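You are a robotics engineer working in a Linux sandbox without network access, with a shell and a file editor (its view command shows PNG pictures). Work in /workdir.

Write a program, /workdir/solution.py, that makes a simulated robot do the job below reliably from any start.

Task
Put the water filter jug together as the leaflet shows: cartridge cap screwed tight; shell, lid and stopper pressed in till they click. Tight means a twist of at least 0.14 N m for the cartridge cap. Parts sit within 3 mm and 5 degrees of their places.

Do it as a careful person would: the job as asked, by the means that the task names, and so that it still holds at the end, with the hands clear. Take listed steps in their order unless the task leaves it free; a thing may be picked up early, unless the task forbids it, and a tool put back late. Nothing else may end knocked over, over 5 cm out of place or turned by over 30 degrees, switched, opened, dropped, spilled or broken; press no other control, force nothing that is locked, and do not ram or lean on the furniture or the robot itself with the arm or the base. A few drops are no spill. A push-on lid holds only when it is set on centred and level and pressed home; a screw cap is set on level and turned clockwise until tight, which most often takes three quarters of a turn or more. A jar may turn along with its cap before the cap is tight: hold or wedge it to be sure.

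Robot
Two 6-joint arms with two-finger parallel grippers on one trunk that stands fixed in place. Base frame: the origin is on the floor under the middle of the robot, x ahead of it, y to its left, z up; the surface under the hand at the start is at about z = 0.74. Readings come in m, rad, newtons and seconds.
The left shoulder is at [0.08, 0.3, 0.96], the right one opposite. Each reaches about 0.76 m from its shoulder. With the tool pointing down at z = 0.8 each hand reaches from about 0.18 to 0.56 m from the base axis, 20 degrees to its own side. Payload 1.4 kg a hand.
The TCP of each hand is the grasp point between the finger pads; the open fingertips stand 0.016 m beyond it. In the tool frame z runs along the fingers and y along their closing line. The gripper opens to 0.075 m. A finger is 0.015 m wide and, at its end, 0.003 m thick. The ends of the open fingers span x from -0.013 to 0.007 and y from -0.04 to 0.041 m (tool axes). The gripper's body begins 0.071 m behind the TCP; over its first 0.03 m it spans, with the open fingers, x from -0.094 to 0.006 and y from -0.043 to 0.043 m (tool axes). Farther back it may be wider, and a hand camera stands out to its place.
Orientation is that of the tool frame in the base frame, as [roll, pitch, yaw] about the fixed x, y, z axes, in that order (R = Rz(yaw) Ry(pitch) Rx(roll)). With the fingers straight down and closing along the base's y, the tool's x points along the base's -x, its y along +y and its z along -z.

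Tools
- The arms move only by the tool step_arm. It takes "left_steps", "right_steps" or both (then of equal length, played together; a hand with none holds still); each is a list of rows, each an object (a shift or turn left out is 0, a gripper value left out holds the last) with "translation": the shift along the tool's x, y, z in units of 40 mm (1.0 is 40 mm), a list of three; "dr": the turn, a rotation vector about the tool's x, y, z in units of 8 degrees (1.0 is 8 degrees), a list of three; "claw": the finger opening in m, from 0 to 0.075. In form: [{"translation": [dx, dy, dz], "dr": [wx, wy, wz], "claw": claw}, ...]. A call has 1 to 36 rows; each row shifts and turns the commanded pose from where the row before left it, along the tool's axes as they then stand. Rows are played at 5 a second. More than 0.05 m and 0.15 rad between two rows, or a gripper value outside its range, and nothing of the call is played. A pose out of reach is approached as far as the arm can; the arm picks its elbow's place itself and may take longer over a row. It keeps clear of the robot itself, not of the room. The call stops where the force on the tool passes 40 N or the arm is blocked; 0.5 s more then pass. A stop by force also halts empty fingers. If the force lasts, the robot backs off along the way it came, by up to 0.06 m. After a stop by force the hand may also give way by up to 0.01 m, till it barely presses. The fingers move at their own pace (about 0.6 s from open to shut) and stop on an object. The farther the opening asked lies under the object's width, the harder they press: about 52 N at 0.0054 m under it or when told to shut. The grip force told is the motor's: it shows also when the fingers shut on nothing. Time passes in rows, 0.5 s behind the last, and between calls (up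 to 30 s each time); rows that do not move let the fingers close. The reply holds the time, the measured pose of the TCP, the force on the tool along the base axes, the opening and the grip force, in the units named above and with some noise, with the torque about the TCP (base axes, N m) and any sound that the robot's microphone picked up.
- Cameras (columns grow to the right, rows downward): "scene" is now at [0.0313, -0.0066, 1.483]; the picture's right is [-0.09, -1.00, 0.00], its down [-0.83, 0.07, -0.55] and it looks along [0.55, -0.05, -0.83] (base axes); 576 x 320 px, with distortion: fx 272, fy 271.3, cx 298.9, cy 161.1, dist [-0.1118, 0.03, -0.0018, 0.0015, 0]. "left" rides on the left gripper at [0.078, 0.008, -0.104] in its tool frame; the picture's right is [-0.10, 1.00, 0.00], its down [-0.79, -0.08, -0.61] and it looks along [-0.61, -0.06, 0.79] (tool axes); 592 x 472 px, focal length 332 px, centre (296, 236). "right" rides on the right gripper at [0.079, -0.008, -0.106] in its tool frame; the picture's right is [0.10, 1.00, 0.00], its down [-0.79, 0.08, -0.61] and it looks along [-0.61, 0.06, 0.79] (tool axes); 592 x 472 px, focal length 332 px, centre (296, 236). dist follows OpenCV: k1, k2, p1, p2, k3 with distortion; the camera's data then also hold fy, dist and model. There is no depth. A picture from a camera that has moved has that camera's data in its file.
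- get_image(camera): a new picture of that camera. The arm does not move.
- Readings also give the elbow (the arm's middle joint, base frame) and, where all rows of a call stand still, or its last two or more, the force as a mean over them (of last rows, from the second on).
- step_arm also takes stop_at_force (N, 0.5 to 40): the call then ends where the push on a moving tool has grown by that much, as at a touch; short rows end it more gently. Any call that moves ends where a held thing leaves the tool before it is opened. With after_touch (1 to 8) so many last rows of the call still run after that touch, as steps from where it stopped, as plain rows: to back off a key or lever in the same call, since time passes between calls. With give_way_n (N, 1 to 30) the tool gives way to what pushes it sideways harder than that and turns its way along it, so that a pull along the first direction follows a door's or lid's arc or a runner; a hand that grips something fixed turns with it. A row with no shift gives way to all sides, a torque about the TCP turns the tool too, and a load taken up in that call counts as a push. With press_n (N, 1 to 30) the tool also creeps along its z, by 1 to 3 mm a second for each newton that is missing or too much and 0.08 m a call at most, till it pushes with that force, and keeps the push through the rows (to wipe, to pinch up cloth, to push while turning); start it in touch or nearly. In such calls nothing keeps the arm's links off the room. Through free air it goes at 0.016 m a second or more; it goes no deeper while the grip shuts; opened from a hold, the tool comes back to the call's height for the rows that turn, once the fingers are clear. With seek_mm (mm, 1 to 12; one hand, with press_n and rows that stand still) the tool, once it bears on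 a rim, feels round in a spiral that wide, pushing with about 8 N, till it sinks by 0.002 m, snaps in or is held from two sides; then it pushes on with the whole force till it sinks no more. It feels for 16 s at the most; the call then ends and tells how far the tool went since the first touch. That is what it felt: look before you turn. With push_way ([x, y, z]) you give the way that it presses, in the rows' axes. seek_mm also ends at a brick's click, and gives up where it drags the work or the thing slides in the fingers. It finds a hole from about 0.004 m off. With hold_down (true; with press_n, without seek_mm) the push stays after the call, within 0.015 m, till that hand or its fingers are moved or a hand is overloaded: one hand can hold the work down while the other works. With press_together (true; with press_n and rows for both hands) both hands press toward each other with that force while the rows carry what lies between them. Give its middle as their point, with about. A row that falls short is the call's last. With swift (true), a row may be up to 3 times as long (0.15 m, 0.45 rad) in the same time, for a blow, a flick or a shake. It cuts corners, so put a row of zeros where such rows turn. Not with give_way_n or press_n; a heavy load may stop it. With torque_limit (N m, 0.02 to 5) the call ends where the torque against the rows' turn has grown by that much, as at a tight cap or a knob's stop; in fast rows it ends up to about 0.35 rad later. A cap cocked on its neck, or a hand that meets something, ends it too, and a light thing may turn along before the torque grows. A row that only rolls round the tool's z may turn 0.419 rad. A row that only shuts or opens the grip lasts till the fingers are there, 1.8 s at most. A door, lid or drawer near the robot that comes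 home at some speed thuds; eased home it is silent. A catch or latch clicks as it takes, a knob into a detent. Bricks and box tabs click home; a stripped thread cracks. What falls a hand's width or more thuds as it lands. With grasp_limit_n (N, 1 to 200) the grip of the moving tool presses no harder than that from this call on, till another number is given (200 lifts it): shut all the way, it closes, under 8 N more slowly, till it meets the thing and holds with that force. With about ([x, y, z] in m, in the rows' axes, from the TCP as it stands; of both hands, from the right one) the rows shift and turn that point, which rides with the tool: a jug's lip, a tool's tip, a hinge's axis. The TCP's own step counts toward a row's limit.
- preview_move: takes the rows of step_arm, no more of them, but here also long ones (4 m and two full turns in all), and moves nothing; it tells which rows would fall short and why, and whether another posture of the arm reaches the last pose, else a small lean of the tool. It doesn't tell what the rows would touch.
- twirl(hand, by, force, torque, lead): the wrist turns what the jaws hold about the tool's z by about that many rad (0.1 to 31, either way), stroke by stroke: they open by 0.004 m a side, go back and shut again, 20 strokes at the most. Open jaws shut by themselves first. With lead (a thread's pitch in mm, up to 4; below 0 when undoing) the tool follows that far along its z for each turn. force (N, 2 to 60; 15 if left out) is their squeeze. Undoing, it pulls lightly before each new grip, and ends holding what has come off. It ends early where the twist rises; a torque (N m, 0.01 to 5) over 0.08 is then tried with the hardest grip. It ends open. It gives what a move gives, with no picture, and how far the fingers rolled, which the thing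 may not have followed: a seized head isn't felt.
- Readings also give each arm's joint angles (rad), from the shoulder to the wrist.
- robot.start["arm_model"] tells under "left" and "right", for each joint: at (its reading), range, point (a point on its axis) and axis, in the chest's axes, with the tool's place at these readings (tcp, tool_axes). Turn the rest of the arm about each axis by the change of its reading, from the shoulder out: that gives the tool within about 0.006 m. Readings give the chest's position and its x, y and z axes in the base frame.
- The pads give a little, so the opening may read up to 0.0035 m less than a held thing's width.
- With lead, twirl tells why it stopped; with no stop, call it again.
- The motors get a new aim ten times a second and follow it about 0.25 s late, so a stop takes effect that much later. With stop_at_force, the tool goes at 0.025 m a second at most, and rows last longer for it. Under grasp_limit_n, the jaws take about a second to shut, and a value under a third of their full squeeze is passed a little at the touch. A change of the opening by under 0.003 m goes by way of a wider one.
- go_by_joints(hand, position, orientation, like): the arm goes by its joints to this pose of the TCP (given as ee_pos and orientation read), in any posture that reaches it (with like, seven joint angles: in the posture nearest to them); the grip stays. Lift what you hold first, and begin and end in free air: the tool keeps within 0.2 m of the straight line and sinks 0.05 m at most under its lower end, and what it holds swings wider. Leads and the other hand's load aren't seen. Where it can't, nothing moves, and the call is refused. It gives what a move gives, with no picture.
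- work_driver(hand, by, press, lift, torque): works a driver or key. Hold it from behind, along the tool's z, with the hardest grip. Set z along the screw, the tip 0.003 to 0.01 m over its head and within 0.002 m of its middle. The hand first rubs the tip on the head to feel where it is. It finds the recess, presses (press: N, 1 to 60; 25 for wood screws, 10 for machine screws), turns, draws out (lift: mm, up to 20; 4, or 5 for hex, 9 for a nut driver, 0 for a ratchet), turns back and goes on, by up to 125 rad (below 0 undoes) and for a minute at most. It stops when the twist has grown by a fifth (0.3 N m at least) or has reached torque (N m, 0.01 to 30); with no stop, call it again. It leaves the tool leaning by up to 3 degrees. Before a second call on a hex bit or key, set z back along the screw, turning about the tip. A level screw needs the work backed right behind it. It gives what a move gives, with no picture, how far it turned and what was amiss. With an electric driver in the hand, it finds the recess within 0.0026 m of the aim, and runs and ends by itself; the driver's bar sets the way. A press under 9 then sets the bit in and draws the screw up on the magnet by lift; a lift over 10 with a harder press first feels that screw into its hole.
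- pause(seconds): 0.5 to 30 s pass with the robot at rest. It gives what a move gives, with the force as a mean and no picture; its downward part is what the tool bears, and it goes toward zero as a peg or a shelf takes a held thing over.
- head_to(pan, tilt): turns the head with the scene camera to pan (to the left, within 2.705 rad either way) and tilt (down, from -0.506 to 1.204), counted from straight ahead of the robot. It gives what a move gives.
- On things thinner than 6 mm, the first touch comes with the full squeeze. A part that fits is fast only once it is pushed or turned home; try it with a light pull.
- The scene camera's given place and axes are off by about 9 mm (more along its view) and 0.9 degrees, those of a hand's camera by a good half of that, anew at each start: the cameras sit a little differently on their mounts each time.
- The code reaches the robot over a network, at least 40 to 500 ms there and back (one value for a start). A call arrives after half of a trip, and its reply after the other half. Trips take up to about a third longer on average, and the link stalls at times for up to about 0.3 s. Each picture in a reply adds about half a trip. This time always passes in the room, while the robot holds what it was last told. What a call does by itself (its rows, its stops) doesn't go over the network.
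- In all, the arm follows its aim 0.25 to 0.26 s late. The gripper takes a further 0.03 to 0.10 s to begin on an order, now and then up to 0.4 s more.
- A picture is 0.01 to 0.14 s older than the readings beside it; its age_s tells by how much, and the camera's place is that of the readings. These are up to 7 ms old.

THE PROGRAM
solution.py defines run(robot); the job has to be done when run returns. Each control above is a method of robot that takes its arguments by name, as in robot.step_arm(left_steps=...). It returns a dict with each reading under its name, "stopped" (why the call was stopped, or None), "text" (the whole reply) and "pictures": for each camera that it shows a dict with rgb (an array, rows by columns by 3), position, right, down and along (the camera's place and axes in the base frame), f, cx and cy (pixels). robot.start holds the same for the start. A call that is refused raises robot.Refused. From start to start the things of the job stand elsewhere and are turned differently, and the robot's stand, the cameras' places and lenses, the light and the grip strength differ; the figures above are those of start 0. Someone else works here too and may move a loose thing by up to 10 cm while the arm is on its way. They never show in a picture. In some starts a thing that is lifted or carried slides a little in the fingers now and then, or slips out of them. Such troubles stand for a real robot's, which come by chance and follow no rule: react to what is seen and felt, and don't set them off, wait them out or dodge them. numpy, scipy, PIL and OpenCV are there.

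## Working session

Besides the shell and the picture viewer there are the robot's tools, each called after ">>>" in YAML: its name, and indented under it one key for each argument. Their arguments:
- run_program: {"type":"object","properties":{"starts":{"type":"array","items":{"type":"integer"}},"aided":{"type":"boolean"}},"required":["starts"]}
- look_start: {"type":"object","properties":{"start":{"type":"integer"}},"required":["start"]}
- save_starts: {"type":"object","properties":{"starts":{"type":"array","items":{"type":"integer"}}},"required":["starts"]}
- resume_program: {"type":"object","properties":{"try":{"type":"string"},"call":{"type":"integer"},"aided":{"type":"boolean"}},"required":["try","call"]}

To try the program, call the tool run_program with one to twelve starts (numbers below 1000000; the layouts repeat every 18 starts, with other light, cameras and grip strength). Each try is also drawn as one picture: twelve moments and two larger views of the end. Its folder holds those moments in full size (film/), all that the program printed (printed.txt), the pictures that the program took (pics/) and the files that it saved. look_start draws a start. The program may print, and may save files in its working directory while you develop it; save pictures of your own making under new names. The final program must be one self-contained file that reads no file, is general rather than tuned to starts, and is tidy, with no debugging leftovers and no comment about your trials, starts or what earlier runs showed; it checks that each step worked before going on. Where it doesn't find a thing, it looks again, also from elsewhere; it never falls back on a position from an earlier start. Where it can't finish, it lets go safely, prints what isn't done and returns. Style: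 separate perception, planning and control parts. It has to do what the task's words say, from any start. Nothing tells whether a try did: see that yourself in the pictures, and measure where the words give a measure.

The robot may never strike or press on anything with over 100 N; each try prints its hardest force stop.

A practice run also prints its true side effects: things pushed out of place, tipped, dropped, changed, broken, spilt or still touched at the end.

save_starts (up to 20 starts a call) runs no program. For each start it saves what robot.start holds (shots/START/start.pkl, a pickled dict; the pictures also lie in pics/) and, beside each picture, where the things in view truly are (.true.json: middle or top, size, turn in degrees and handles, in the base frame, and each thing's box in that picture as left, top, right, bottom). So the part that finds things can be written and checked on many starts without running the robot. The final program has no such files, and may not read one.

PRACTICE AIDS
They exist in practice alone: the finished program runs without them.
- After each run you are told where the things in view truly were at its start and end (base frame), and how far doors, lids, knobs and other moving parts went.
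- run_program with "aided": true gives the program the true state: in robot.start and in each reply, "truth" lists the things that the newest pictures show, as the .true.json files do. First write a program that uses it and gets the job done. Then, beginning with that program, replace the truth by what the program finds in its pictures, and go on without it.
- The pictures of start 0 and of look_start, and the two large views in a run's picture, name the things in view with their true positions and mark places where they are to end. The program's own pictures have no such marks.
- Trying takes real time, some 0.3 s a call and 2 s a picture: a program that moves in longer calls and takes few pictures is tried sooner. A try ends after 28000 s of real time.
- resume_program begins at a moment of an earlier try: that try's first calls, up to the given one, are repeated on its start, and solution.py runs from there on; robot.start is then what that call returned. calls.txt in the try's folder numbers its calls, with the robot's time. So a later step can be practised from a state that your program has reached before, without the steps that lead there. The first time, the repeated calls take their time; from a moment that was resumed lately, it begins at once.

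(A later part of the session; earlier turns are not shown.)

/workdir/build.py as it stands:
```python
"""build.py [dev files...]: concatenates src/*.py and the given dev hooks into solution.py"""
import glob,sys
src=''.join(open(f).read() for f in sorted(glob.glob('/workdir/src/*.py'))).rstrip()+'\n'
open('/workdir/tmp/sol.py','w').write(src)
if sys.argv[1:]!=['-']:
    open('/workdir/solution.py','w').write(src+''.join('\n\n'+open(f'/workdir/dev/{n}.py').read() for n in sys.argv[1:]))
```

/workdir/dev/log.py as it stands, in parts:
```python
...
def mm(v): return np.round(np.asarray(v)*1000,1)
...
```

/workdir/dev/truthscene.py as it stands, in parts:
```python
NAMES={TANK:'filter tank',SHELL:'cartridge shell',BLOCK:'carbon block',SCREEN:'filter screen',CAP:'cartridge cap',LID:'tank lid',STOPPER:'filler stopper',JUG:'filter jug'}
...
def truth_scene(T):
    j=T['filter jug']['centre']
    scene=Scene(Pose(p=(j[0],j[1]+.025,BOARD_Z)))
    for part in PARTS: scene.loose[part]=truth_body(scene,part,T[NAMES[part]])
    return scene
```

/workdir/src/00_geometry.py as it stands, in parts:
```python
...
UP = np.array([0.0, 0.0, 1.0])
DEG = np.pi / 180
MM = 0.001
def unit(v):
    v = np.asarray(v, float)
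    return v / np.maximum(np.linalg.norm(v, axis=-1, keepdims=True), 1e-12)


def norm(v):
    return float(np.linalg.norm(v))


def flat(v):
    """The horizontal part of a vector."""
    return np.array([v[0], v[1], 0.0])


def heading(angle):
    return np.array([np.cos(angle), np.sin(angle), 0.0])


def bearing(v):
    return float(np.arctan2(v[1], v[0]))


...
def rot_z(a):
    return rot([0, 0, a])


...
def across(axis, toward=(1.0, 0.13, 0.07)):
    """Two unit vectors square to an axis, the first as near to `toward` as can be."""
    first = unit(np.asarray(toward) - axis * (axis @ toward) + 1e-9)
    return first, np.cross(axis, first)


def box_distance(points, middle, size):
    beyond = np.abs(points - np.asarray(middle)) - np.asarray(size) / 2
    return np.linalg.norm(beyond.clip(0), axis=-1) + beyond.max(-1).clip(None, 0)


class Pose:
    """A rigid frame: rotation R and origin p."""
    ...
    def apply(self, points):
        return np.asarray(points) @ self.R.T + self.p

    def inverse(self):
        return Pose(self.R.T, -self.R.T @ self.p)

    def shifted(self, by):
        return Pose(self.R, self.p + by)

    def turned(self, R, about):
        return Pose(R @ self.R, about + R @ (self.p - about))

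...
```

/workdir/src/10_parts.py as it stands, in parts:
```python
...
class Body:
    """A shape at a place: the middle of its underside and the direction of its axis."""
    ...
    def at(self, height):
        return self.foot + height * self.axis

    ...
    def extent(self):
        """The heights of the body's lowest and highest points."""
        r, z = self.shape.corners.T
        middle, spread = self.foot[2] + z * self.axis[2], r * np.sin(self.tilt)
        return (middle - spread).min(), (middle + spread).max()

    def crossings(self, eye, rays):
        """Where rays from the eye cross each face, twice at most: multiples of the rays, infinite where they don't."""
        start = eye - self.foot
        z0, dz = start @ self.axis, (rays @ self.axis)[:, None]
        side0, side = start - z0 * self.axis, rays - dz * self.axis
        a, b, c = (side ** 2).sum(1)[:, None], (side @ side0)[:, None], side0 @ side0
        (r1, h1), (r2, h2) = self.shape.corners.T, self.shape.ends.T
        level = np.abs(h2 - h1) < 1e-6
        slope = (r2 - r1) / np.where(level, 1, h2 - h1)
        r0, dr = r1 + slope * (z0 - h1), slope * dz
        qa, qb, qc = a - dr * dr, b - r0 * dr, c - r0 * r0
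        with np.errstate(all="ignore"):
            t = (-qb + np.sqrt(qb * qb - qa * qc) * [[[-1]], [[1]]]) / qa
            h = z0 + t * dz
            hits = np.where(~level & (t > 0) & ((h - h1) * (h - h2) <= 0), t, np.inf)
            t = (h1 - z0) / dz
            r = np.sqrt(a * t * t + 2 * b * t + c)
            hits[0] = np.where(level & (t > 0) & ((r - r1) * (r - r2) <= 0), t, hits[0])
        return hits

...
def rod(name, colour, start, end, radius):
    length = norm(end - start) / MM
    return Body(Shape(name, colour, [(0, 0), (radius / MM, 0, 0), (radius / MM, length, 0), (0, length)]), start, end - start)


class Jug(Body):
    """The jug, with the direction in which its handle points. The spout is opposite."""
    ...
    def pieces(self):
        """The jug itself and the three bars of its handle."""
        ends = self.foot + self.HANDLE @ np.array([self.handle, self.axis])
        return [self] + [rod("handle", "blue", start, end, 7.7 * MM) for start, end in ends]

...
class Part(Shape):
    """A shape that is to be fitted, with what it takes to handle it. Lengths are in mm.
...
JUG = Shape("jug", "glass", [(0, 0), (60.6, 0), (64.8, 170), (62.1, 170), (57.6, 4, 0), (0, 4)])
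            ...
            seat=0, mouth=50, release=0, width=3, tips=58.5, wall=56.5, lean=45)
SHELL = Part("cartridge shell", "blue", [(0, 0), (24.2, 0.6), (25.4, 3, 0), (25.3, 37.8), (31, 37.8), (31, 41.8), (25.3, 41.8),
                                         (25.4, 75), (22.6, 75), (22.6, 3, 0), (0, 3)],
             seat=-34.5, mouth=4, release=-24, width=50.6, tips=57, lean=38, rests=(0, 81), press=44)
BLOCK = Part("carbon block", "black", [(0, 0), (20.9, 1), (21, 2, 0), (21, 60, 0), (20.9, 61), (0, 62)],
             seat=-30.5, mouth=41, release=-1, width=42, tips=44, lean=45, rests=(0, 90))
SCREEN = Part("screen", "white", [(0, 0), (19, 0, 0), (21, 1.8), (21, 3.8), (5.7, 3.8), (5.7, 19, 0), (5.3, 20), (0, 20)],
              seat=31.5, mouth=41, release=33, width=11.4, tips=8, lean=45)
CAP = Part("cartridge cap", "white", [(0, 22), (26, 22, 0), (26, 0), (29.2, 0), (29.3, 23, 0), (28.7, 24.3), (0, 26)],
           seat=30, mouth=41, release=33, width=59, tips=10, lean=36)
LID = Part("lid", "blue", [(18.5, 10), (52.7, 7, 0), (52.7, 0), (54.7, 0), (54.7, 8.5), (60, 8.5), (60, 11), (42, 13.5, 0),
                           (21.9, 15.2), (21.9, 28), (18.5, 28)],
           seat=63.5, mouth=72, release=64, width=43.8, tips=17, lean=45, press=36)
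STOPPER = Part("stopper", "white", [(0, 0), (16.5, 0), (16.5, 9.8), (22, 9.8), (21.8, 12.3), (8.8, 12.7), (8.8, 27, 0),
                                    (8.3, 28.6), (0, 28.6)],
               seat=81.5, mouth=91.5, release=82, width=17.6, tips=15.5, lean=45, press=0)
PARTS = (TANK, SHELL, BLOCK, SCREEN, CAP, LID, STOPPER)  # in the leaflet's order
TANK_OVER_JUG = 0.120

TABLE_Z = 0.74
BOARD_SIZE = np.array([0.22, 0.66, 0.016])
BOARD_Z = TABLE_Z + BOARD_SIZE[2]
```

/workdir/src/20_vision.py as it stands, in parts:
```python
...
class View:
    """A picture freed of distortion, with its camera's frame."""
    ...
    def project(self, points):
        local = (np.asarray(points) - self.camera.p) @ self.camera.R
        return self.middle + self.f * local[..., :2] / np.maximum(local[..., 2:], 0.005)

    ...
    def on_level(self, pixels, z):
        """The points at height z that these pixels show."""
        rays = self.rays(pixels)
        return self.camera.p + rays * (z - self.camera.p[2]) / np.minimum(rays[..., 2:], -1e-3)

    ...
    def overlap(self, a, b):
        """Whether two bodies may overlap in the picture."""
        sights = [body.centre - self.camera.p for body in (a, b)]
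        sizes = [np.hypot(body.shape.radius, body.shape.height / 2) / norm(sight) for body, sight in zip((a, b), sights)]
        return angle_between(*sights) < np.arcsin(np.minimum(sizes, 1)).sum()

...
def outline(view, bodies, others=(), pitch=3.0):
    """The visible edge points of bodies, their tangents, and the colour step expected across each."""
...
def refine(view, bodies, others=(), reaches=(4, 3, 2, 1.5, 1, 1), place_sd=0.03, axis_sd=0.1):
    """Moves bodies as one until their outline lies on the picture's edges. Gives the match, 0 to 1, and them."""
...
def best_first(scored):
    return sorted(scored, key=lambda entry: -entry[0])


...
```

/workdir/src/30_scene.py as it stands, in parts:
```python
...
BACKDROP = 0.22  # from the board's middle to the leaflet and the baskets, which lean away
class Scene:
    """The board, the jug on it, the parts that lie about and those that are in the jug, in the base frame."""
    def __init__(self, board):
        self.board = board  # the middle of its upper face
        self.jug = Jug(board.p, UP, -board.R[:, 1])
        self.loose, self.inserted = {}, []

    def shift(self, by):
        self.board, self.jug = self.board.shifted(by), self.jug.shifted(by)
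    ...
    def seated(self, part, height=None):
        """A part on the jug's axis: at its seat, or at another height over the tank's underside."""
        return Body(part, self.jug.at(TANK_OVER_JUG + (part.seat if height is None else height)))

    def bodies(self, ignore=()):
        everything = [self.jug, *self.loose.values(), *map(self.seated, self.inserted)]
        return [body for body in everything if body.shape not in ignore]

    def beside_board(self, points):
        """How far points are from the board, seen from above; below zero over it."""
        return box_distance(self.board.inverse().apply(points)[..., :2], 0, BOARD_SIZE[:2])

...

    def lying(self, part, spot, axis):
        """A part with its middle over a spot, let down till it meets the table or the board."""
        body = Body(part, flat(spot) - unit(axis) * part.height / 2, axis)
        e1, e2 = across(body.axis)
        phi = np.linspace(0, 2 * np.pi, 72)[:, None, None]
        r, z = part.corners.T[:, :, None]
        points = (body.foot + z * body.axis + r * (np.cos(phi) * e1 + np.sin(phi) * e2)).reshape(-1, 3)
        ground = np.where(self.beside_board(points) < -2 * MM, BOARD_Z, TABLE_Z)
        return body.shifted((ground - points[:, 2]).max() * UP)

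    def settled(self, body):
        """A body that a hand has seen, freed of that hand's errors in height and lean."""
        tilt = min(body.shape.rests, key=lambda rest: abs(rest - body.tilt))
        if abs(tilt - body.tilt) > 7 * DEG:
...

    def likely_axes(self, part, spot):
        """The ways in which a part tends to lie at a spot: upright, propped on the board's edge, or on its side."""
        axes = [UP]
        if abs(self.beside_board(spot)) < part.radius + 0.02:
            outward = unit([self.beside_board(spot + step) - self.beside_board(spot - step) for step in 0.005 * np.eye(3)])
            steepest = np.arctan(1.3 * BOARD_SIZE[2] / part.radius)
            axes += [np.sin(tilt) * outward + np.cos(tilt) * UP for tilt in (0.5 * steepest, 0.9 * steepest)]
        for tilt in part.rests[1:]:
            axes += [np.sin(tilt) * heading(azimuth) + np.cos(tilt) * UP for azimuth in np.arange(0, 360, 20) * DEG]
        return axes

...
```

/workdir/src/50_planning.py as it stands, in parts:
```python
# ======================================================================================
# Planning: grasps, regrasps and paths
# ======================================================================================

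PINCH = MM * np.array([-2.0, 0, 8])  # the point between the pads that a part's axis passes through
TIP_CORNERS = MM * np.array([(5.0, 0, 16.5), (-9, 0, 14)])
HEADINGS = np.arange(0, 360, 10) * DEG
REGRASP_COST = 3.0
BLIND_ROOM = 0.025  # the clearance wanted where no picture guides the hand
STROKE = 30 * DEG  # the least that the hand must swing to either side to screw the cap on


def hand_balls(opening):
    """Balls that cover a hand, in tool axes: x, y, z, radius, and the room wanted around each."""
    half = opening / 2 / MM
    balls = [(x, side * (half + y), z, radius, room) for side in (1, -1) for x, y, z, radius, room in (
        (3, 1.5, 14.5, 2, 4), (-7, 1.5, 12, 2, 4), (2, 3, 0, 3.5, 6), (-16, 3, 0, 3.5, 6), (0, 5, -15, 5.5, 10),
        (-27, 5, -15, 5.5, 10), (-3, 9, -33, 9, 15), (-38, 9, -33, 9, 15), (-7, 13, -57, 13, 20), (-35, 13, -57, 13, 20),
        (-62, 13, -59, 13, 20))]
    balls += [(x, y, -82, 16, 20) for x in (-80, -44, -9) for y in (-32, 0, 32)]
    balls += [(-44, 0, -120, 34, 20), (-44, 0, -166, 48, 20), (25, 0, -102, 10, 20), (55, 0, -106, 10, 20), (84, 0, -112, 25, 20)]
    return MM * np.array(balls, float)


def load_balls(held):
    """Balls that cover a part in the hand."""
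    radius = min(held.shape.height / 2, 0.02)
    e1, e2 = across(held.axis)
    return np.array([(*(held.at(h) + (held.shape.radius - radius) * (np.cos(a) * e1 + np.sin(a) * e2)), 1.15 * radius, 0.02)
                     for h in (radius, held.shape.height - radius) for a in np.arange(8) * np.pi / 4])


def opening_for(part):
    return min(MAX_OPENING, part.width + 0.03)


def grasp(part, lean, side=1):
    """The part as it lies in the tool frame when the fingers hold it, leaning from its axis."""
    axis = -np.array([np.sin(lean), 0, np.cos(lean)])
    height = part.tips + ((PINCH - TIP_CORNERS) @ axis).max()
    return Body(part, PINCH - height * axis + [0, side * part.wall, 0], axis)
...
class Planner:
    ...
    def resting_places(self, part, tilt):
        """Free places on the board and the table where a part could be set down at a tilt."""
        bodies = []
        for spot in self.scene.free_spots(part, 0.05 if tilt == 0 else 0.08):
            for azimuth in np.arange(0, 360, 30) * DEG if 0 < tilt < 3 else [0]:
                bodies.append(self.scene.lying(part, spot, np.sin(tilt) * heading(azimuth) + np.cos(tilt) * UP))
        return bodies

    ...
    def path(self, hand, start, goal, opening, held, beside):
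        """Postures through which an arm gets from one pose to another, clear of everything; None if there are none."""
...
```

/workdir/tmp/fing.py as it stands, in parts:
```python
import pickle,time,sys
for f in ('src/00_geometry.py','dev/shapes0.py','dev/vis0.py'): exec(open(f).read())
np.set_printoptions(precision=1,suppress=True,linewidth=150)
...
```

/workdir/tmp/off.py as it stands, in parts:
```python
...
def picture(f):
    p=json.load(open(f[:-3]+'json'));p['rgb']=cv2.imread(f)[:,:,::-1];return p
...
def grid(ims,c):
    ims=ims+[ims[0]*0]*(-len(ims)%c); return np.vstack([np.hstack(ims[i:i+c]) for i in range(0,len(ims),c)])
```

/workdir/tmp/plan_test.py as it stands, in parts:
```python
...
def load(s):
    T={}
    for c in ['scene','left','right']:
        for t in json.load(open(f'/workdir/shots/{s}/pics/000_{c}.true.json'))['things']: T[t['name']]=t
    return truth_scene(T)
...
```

View /workdir/tmp/a.png

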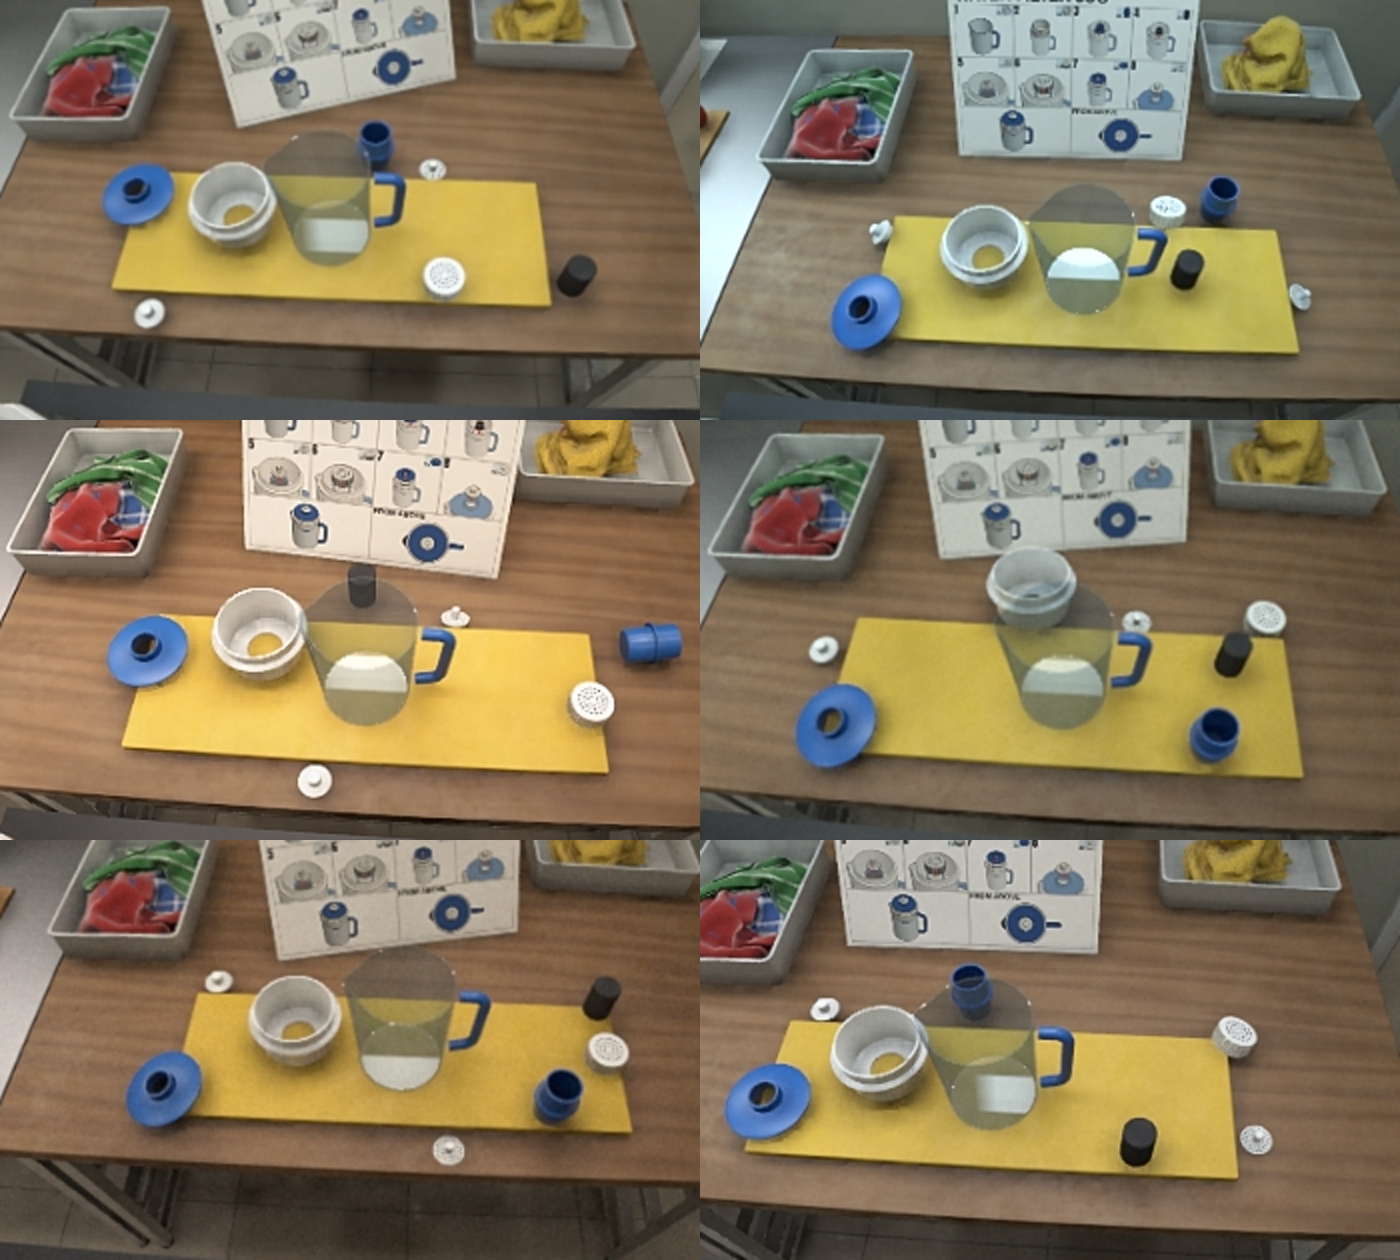

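```bash
cd /workdir && cat > tmp/ed.py <<'E'
def sub(f,a,b,n=1):
    f=f if f.startswith('/') else '/workdir/'+f
    s=open(f).read(); assert a in s,(f,a); open(f,'w').write(s.replace(a,b) if n==0 else s.replace(a,b,n))
def between(f,a,b,new):
    """replaces from the start of a up to (not including) b; b=None: to the end"""
    f='/workdir/'+f;s=open(f).read();i=s.index(a);j=len(s) if b is None else s.index(b,i+1);open(f,'w').write(s[:i]+new+s[j:])
E
cd tmp && python - <<'E'
from ed import *
sub('src/10_parts.py','''    def crossings(self, eye, rays):''','''    def rims(self):
        """Points all round each corner of the profile."""
        e1, e2 = across(self.axis)
        phi = np.linspace(0, 2 * np.pi, 24, endpoint=False)[:, None, None]
        r, z = self.shape.corners.T[:, :, None]
        return (self.foot + z * self.axis + r * (np.cos(phi) * e1 + np.sin(phi) * e2)).reshape(-1, 3)

    def crossings(self, eye, rays):''')
between('src/10_parts.py','SHELL = Part(','PARTS = ','''SHELL = Part("cartridge shell", "blue", [(0, 0), (24.2, 0.6), (25.4, 3, 0), (25.3, 37.8), (31, 37.8), (31, 41.8), (25.3, 41.8),
                                         (25.4, 75), (22.6, 75), (22.6, 3, 0), (0, 3)],
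             seat=-34.3, mouth=3, release=-24, width=50.6, tips=57, lean=38, rests=(0, 81, 180), press=44)
BLOCK = Part("carbon block", "black", [(0, 0), (21, 0.8), (21.1, 2, 0), (21.1, 60, 0), (21, 61.1), (0, 62)],
             seat=-30.3, mouth=41, release=-1, width=42, tips=44, lean=45, rests=(0, 90))
SCREEN = Part("screen", "white", [(0, 0), (20.8, 0, 0), (21.3, 0.4), (21.3, 2.5), (5.8, 2.5), (5.8, 17.9, 0), (5.4, 18.9),
                                  (0, 19)],
              seat=32, mouth=41, release=32.5, width=11.4, tips=7, lean=45)
CAP = Part("cartridge cap", "white", [(0, 23, 0), (26.7, 23, 0), (26.7, 0), (30.05, 0), (30.15, 23.7, 0), (29.5, 25), (0, 26.7)],
           seat=30.5, mouth=41, release=35, width=59, tips=10.5, lean=36, rests=(0, 90, 180))
LID = Part("lid", "blue", [(18.5, 10), (52.7, 7, 0), (52.7, 0), (54.7, 0), (54.7, 8.5), (60, 8.5), (60, 11), (42, 13.5, 0),
                           (21.9, 15.2), (21.9, 28), (18.5, 28)],
           seat=64.7, mouth=72, release=65, width=43.8, tips=17, lean=45, press=36)
STOPPER = Part("stopper", "white", [(0, 0), (16.5, 0), (16.5, 9.8), (22, 9.8), (21.8, 12.3), (8.8, 12.7), (8.8, 27, 0),
                                    (8.3, 28.6), (0, 28.6)],
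               seat=83.4, mouth=92.7, release=84, width=17.6, tips=15.5, lean=45, rests=(0, 61), press=0)
''')
between('src/30_scene.py','    def lying(self','    def likely_axes','''    def lying(self, part, spot, axis):
        """A part with its middle over a spot: at rest on the board, or else touching the table."""
        body = Body(part, flat(spot) - unit(axis) * part.height / 2, axis)
        on_board = self.beside_board(spot) < 0 and np.abs(part.rests - body.tilt).min() < DEG
        return body.shifted(((BOARD_Z if on_board else TABLE_Z) - body.extent()[0]) * UP)

    def settled(self, body, spot):
        """A body that a hand has seen, set over a spot and freed of that hand's errors in height and lean."""
        rest = min(body.shape.rests, key=lambda tilt: abs(tilt - body.tilt))
        axis = tilted(rest, bearing(body.axis)) if abs(rest - body.tilt) < 6 * DEG else body.axis
        return self.lying(body.shape, spot, axis)

''')
between('src/30_scene.py','        if abs(self.beside_board(spot)) < part.radius + 0.02:','        return axes','''        if abs(self.beside_board(spot)) < part.radius + 0.02:
            outward = [self.beside_board(spot + step) - self.beside_board(spot - step) for step in 0.005 * np.eye(3)]
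            steepest = np.arctan(1.3 * BOARD_SIZE[2] / part.radius)
            axes += [tilted(share * steepest, bearing(outward)) for share in (0.55, 0.95)]
        for tilt in part.rests[1:]:
            axes += [tilted(tilt, azimuth) for azimuth in np.arange(0, 360 if tilt < 3 else 1, 20) * DEG]
''')
sub('src/50_planning.py','np.sin(tilt) * heading(azimuth) + np.cos(tilt) * UP','tilted(tilt, azimuth)')
sub('src/00_geometry.py','''def bearing(v):''','''def tilted(tilt, azimuth):
    return np.sin(tilt) * heading(azimuth) + np.cos(tilt) * UP


def bearing(v):''')
open('/workdir/src/35_survey.py','w').write('''# ======================================================================================
# Perception: searching a picture by colour
# ======================================================================================

SPOTTED = 0.3  # the least score at which a patch of colour may be a part


def ramp(value, low, high):
    return ((value - low) / (high - low)).clip(0, 1)


class Survey:
    """Finds the board, the jug and the parts in a view by their colours and silhouettes."""

    def __init__(self, view):
        self.view = view
        r, g, b = np.moveaxis(cv2.pyrDown(view.rgb), 2, 0) + 10
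        light = np.percentile(r[r / b >= min(1.4, np.percentile(r / b, 90))], 92)
        blue = ramp(b / r, 1.2, 1.55) * ramp(b / g, 1.1, 1.3)
        tints = {"blue": blue, "yellow": ramp(g / b, 1.5, 1.8) * ramp(r / g, 0.85, 0.95),
                 "white": ramp(b / light, 0.45, 0.65) * ramp(b / r, 0.68, 0.8) * (1 - blue),
                 "black": ramp(r / light, 0.55, 0.42) * (1 - blue)}
        self.tints = {colour: (tint * view.free[::2, ::2]).astype(np.float32) for colour, tint in tints.items()}

    def board(self):
        """The frame of the board's upper face and its length as seen, or None."""
        pixels = 2 * np.argwhere(self.tints["yellow"] > 0.5)[:, ::-1]
        points = self.view.on_level(pixels, BOARD_Z)
        if len(points) < 500:
            return None
        board = Pose(p=np.median(points, axis=0))
        for margin in (0.05, 0.05, 0.05, 0.02):
            near = points[box_distance(board.inverse().apply(points), 0, BOARD_SIZE) < margin]
            if len(near) < 500:
                return None
            middle, size, angle = cv2.minAreaRect(near[:, :2].astype(np.float32))
            board = Pose(rot_z(((angle + 45) % 90 - 45) * DEG), (*middle, BOARD_Z))
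        return board.shifted((min(size) - BOARD_SIZE[0]) / 2 * board.R[:, 0]), max(size)

    def silhouettes(self, bodies):
        return [cv2.convexHull(np.rint(8 * self.view.project(body.rims())).astype(np.int32)) for body in bodies]

    def erase(self, bodies):
        """Marks the area of bodies as explained."""
        for body, hull in zip(bodies, self.silhouettes(bodies)):
            cv2.fillConvexPoly(self.tints[body.shape.colour], hull, 0, shift=4)
            cv2.polylines(self.tints[body.shape.colour], [hull], True, 0, 3, shift=4)

    def match(self, bodies, radius):
        """Shifts bodies of one colour over the table to where that colour fills them and ends at their outline."""
        view, centre = self.view, bodies[0].centre
        scale = view.f / norm(centre - view.camera.p) / 2
        middle, tint = view.project(centre) / 2, self.tints[bodies[0].shape.colour]
        reach, ring = int(radius * scale) + 1, max(2, int(0.008 * scale))
        if np.any(middle < -reach) or np.any(middle > np.add(tint.shape[::-1], reach)) or scale > 1500:
            return 0.0, np.zeros(3)
        hulls = self.silhouettes(bodies)
        low, high = np.vstack(hulls).min((0, 1)) // 16 - ring, np.vstack(hulls).max((0, 1)) // 16 + ring + 2
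        fine = np.zeros(4 * (high - low)[::-1], np.float32)
        for hull in hulls:
            cv2.fillConvexPoly(fine, hull - 16 * low + 6, 1, shift=2)
        inside = cv2.resize(fine, None, fx=0.25, fy=0.25, interpolation=cv2.INTER_AREA)
        around = cv2.dilate(inside, cv2.getStructuringElement(cv2.MORPH_ELLIPSE, (2 * ring + 1,) * 2)) - inside
        area = cv2.warpAffine(tint, np.c_[np.eye(2), reach - low], (high - low + 2 * reach).tolist())
        _, score, _, best = cv2.minMaxLoc(cv2.matchTemplate(area, inside / inside.sum() - around / around.sum(), cv2.TM_CCORR))
        return score, view.on_level(2 * (middle + best - reach), centre[2]) - centre

    def jug(self, scene):
        """The match and the place of the jug, with what is in it, found by its handle."""
        trials = []
        for spot in scene.board.apply([(x, y, 0) for x in (-0.06, 0.06) for y in (-0.18, -0.06, 0.06, 0.18)]):
            for azimuth in np.arange(0, 360, 15) * DEG:
                jug = Jug(spot, UP, heading(azimuth))
                score, shift = self.match(jug.pieces()[1:], 0.065)
                trials.append((score, jug.shifted(shift)))
        fits = []
        for score, jug in best_first(trials)[:12]:
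            stack = [Body(part, jug.at(TANK_OVER_JUG + part.seat)) for part in scene.inserted]
            match, (jug, *_) = refine(self.view, jug.pieces() + stack, (), (8, 6, 4, 3, 2, 1.5), (0.02, 0.02, 1e-4), (1e-3, 1e-3, 0.2))
            fits.append((match * (score > SPOTTED), Jug(flat(jug.foot) + BOARD_Z * UP, UP, jug.handle)))
        return best_first(fits)[0]

    def near(self, scene, part, spot):
        """The best score and body for a part that lies close to a spot, in any likely way."""
        trials = []
        for axis in scene.likely_axes(part, spot):
            body = scene.lying(part, spot, axis)
            score, shift = self.match([body], 0.02)
            trials.append((score - 0.02 * body.tilt, body.shifted(shift)))
        return best_first(trials)[0]

    def anywhere(self, scene, part):
        """The best score and body for a part on the table, away from where it is known not to be."""
        trials = []
        for spot in scene.board.apply([(x, y, 0) for x in (-0.15, -0.05, 0.05, 0.15) for y in np.arange(-0.5, 0.51, 0.1)]):
            body = scene.lying(part, spot, UP)
            score, shift = self.match([body], 0.055)
            if scene.may_hold(part, body.centre + shift):
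                trials.append((score, body.centre + shift))
        return best_first([(0.0, None)] + [self.near(scene, part, spot) for _, spot in best_first(trials)[:6]])[0]

    def update(self, scene, parts):
        """Brings the places of these loose parts up to date. One that is not seen stays where it was."""
        floor = rod("glare", "white", scene.jug.foot, scene.jug.at(4 * MM), JUG.radius)
        stack = [scene.seated(part) for part in scene.inserted]
        self.erase([floor, *scene.jug.pieces()[1:], *stack, *(b for b in scene.loose.values() if b.shape not in parts)])
        missing = []
        for part in sorted(parts, key=lambda part: -part.radius):
            score, body = self.near(scene, part, scene.loose[part].centre) if part in scene.loose else (0, None)
            if score > SPOTTED:
                scene.loose[part] = body
                self.erase([body])
            elif not (body and stack and self.view.overlap(stack[0], scene.loose[part])):
                missing.append(part)
        for part in missing:
            score, body = self.anywhere(scene, part)
            if score > SPOTTED:
                scene.loose[part] = body
                self.erase([body])


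''')
sub('src/30_scene.py','''        self.loose, self.inserted = {}, []
''','''        self.loose, self.inserted = {}, []
        self.ruled_out = []  # parts, each with a spot where a close look did not find it
''')
sub('src/30_scene.py','''    def lying(self, part''','''    def may_hold(self, part, spot):
        """Whether a part could lie at a spot on the table."""
        x, y, _ = self.board.inverse().apply(spot)
        return (-0.21 < x < BACKDROP and abs(y) < 0.58 and norm(flat(spot - self.jug.foot)) > 0.05 + 0.7 * part.radius
                and all(other is not part or norm(flat(spot - place)) > 0.025 for other, place in self.ruled_out))

    def lying(self, part''')
E
cd .. && python build.py - && cat > tmp/surv.py <<'E'
from off import *
exec(open('/workdir/dev/truthscene.py').read())
ims=[]
for a in sys.argv[1:]:
    n=int(a.split('start')[-1])%18
    f=f'/workdir/shots/{n}/pics/000_scene.png' if a.isdigit() else [f for f in sorted(glob.glob(f'/workdir/runs/{os.path.basename(a)}/pics/*scene.png')) if '/000_' not in f][0]
    T={t['name']:t for g in glob.glob(f'/workdir/shots/{n}/pics/*.true.json') for t in json.load(open(g))['things']}
    t0=time.time();v=View(picture(f),zoom=2);S=Survey(v);b,L=S.board()
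    v.camera=v.camera.shifted(np.clip((v.camera.p[2]-BOARD_Z)*(.66/L-1),-.025,.025)*UP);b,_=S.board()
    tb=truth_scene(T).board;err=b.p-tb.p;v.camera=v.camera.shifted(-err).turned(b.R.T,tb.p);sc=Scene(tb)
    m,sc.jug=S.jug(sc);tint=np.dstack([S.tints['blue']+S.tints['white'],S.tints['white']+.4*S.tints['yellow'],S.tints['white']+S.tints['black']*.6])
    S0=Survey(v);S.update(sc,PARTS)
    print(a[-7:],f'L{L*1000:.0f} e{mm(err[:2]).astype(int)} y{bearing(b.R[:,0])/DEG:.1f} jug {m:.2f} {norm(sc.jug.foot-tb.p)*1000:.0f} {bearing(sc.jug.handle)/DEG+90:.0f} |',*[f"{p.name.split()[-1][:2]} {S0.match([sc.loose[p]],.01)[0]:.2f} {norm(flat(sc.loose[p].centre-T[NAMES[p]]['centre']))*1000:.0f}" if p in sc.loose else '--' for p in PARTS],f'{time.time()-t0:.1f}s')
    im=cv2.resize((tint.clip(0,1)*255).astype(np.uint8),None,fx=2,fy=2)
    for h in S.silhouettes([*sc.jug.pieces(),*sc.loose.values()]): cv2.polylines(im,[h],True,(0,255,255),1,shift=3)
    c=v.project(tb.p).astype(int);ims.append(cv2.getRectSubPix(im,(700,330),(int(c[0]),int(c[1])-30)))
cv2.imwrite('/workdir/tmp/a.png',grid(ims[:6],2))
E
cd tmp; OMP_NUM_THREADS=1 python surv.py ../runs/009* ../runs/008_start13 1 2 4 6 7 8 9 11 14 15 17
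```

```text
_start0 L656 e[12  5] y0.6 jug 0.20 24 37 | ta 0.76 3 -- bl 0.62 9 sc 0.73 509 ca 0.90 5 li 0.86 12 st 0.82 502 0.9s
start10 L675 e[-10   4] y-0.6 jug 0.58 1 -0 | ta 0.57 2 sh 0.81 8 bl 0.84 1 sc 0.66 1 ca 0.83 2 li 0.79 5 st 0.83 10 0.9s
start12 L664 e[-7  3] y0.1 jug 0.51 3 1 | ta 0.76 1 sh 0.73 9 bl 0.83 4 sc 0.82 467 ca 0.80 12 li 0.87 3 st 0.88 466 0.9s
start16 L646 e[-16   0] y-0.3 jug 0.55 4 0 | ta 0.74 6 sh 0.58 3 bl 0.90 3 sc 0.74 677 ca 0.87 3 li 0.87 3 st 0.87 666 0.9s
_start3 L658 e[-28  23] y1.0 jug 0.59 5 -0 | ta 0.59 6 sh 0.74 1 bl 0.87 2 sc 0.57 713 ca 0.59 2 li 0.77 9 st 0.79 698 0.9s
_start5 L659 e[-9 -2] y-0.4 jug 0.57 17 -1 | ta 0.75 16 sh 0.80 19 bl 0.67 16 sc 0.70 21 ca 0.86 13 li 0.84 27 st 0.91 17 0.9s
start13 L658 e[13 -3] y-0.1 jug 0.11 136 121 | ta 0.63 4 sh 0.80 0 bl 0.81 1 sc 0.85 1 ca 0.86 15 li 0.83 10 st 0.86 5 0.8s
1 L600 e[-10 -43] y-0.2 jug 0.12 157 43 | ta 0.37 50 sh 0.79 36 bl 0.58 46 sc 0.46 147 ca 0.86 39 li 0.82 52 st 0.55 37 0.8s
2 L601 e[ 15 -29] y-1.1 jug 0.15 155 60 | -- sh 0.81 30 bl 0.63 48 sc 0.46 644 ca 0.56 157 li 0.74 76 st 0.82 520 0.8s
4 L654 e[4 7] y0.9 jug 0.17 48 26 | ta 0.52 4 -- bl 0.80 5 sc 0.70 489 ca 0.81 3 li 0.84 4 st 0.88 484 0.8s
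6 L669 e[ 29 -10] y-0.1 jug 0.51 5 0 | ta 0.72 5 sh 0.84 2 bl 0.61 11 sc 0.60 650 ca 0.82 2 li 0.90 3 st 0.89 621 0.9s
7 L653 e[ 7 -8] y0.4 jug 0.13 97 44 | ta 0.56 26 sh 0.82 8 bl 0.84 5 sc 0.63 8 ca 0.77 16 li 0.69 9 st 0.87 4 0.8s
8 L662 e[-6 -7] y-0.8 jug 0.51 4 2 | ta 0.56 8 sh 0.85 2 bl 0.56 389 sc 0.53 259 ca 0.57 279 li 0.84 4 st 0.70 13 0.8s
9 L678 e[17  5] y-0.6 jug 0.53 3 -0 | ta 0.66 0 sh 0.79 3 bl 0.52 398 sc 0.76 448 ca 0.89 3 li 0.93 5 st 0.88 440 0.8s
11 L667 e[12  5] y-0.2 jug 0.46 7 1 | ta 0.64 2 sh 0.73 2 bl 0.45 882 sc 0.62 552 ca 0.89 8 li 0.76 8 st 0.88 547 0.9s
14 L667 e[12  8] y-0.9 jug 0.52 3 3 | ta 0.59 368 sh 0.85 6 bl 0.52 4 sc 0.82 439 ca 0.85 8 li 0.70 8 st 0.90 432 0.9s
15 L648 e[-4  5] y0.0 jug 0.54 1 2 | ta 0.70 1 sh 0.70 3 bl 0.54 13 sc 0.51 1 ca 0.82 14 li 0.82 4 st 0.72 7 0.9s
17 L646 e[ 3 12] y0.7 jug 0.13 43 45 | ta 0.69 1 sh 0.73 8 bl 0.63 9 sc 0.83 1 ca 0.77 10 li 0.90 9 st 0.85 3 0.8s
```

View /workdir/tmp/a.png

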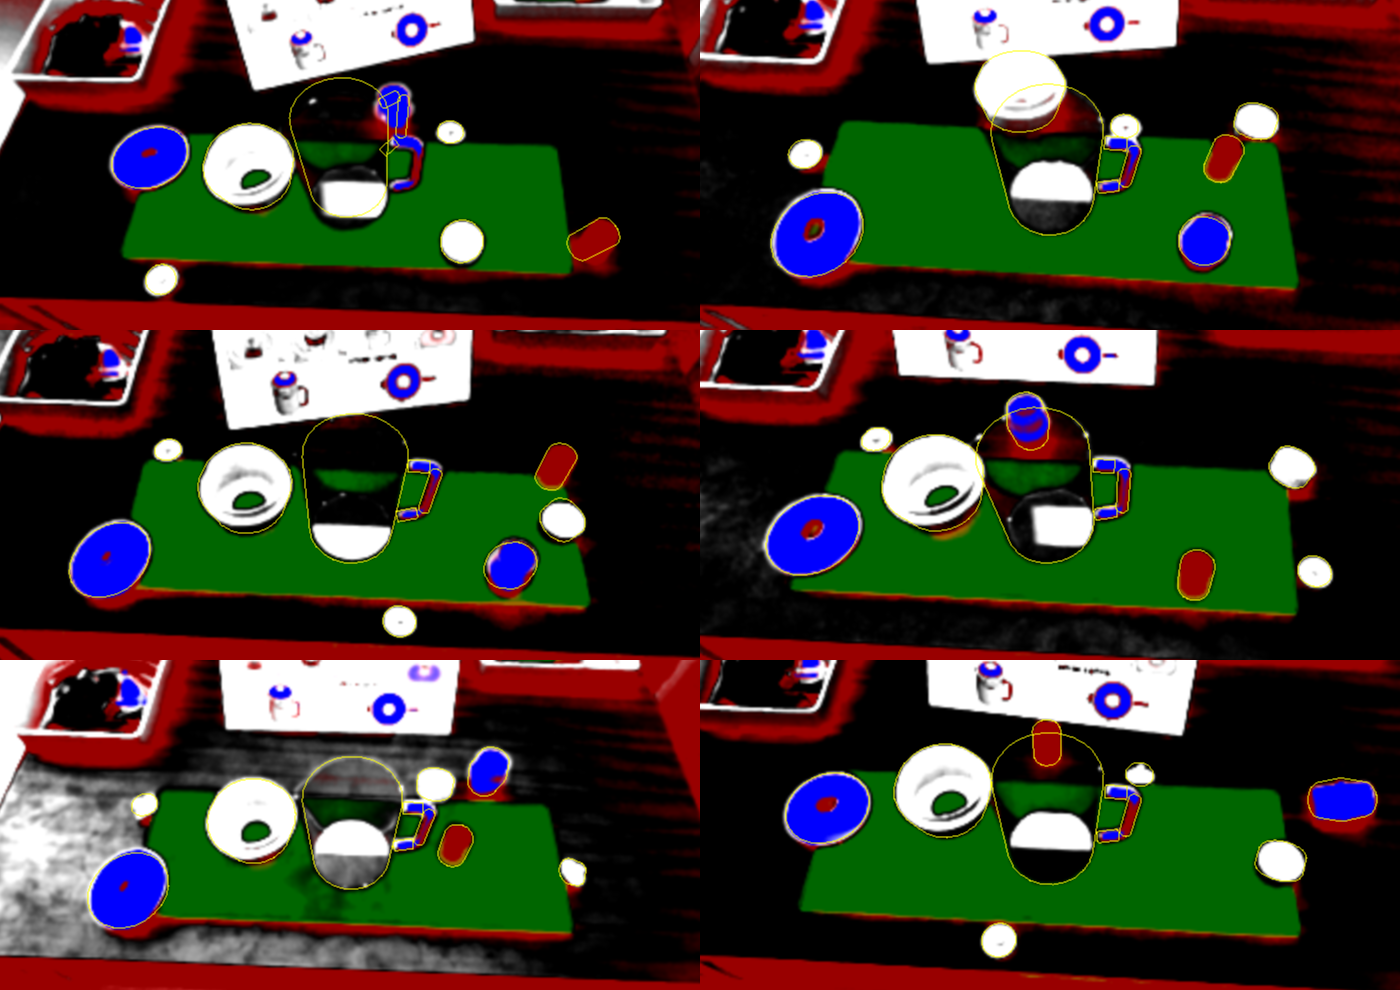

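```bash
cd /workdir/tmp && python - <<'E'
from ed import *
between('src/35_survey.py','        r, g, b = np.moveaxis','        self.tints = ','''        small = cv2.pyrDown(view.rgb) + 10
        palest = small[small.min(2) >= np.percentile(small.min(2), 96)].mean(0)
        r, g, b = np.moveaxis(small * np.clip(palest.mean() / palest, 0.88, 1.14), 2, 0)
        light = np.percentile(r[r / b >= min(1.4, np.percentile(r / b, 90))], 92)
        blue = ramp(b / r, 0.95, 1.5) * ramp(r / light, 0.75, 0.55)
        tints = {"blue": blue, "yellow": ramp((g - b) / r, 0.27, 0.43) * ramp(r / g, 0.9, 1.0),
                 "white": ramp(b / light, 0.45, 0.8) * ramp(b / r, 0.7, 0.9) * (1 - blue),
                 "black": ramp(r / light, 0.55, 0.35) * ramp(b / r, 1.5, 1.25) * ramp(b / r, 0.6, 0.85)}
''')
between('src/35_survey.py','        pixels = 2 * np.argwhere','        if len(points) < 500','''        yellow = cv2.morphologyEx(self.tints["yellow"], cv2.MORPH_OPEN, np.ones((5, 5)))
        points = self.view.on_level(2 * np.argwhere(yellow > 0.5)[:, ::-1], BOARD_Z)
''')
E
cd .. && python build.py - && cd tmp; OMP_NUM_THREADS=1 python surv.py 8 9 11 14 ../runs/009_start{3,0,5,10,12,16} ../runs/008_start13 4 6 7 15 17
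```

```text
8 L661 e[-7 -6] y-0.8 jug 0.51 1 2 | ta 0.57 7 sh 0.85 1 bl 0.60 7 sc 0.51 281 ca 0.56 271 li 0.85 5 st 0.66 9 0.9s
9 L677 e[15  5] y0.2 jug 0.54 1 -1 | ta 0.50 6 sh 0.84 2 bl 0.60 2 sc 0.82 4 ca 0.85 3 li 0.86 8 st 0.86 4 0.9s
11 L666 e[9 5] y-0.1 jug 0.48 4 1 | ta 0.62 3 sh 0.81 2 bl 0.63 2 sc 0.59 553 ca 0.89 3 li 0.70 5 st 0.78 548 0.9s
14 L665 e[12  7] y-0.9 jug 0.53 3 3 | ta 0.57 370 sh 0.88 6 bl 0.68 4 sc 0.80 0 ca 0.75 9 li 0.72 7 st 0.83 4 0.9s
_start3 L653 e[-25  20] y1.1 jug 0.62 3 -0 | ta 0.61 6 sh 0.80 2 bl 0.55 2 sc 0.79 1 ca 0.73 3 li 0.70 11 st 0.76 7 0.9s
_start0 L652 e[12  5] y0.7 jug 0.49 3 3 | ta 0.69 8 sh 0.74 6 bl 0.69 2 sc 0.73 510 ca 0.89 5 li 0.80 5 st 0.80 502 0.9s
_start5 L653 e[ 6 -2] y-0.3 jug 0.56 2 1 | ta 0.70 9 sh 0.86 5 bl 0.68 1 sc 0.85 5 ca 0.84 14 li 0.70 19 st 0.88 3 0.9s
start10 L672 e[-11   4] y-0.6 jug 0.60 3 0 | ta 0.47 12 sh 0.82 3 bl 0.65 9 sc 0.73 2 ca 0.80 5 li 0.71 3 st 0.81 3 0.9s
start12 L658 e[-5  3] y0.3 jug 0.49 2 1 | ta 0.68 3 sh 0.75 3 bl 0.69 17 sc 0.79 473 ca 0.80 14 li 0.77 3 st 0.87 465 0.9s
start16 L643 e[-17  -1] y-0.5 jug 0.54 6 0 | ta 0.61 10 sh 0.76 5 bl 0.74 14 sc 0.76 680 ca 0.76 6 li 0.82 7 st 0.86 665 0.9s
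start13 L652 e[13 -4] y-0.2 jug 0.49 2 1 | ta 0.59 8 sh 0.84 6 bl 0.63 4 sc 0.82 3 ca 0.83 21 li 0.85 6 st 0.85 2 0.8s
4 L650 e[2 7] y0.8 jug 0.52 1 3 | ta 0.42 9 sh 0.71 9 bl 0.70 5 sc 0.67 492 ca 0.78 8 li 0.81 3 st 0.85 482 0.8s
6 L665 e[ 30 -10] y0.1 jug 0.55 3 -1 | ta 0.61 5 sh 0.87 1 bl 0.55 19 sc 0.69 653 ca 0.78 1 li 0.84 6 st 0.84 623 0.9s
7 L645 e[15 -9] y0.4 jug 0.46 9 -1 | ta 0.48 25 sh 0.86 10 bl 0.59 7 sc 0.49 7 ca 0.78 7 li 0.67 15 st 0.84 12 0.8s
15 L646 e[-4  6] y0.1 jug 0.53 1 2 | ta 0.67 1 sh 0.76 3 bl 0.72 2 sc 0.67 290 ca 0.83 11 li 0.75 4 st 0.79 284 0.9s
17 L639 e[ 7 12] y0.8 jug 0.22 28 7 | ta 0.63 2 sh 0.77 4 bl 0.55 10 sc 0.81 4 ca 0.78 12 li 0.87 2 st 0.82 2 0.9s
```

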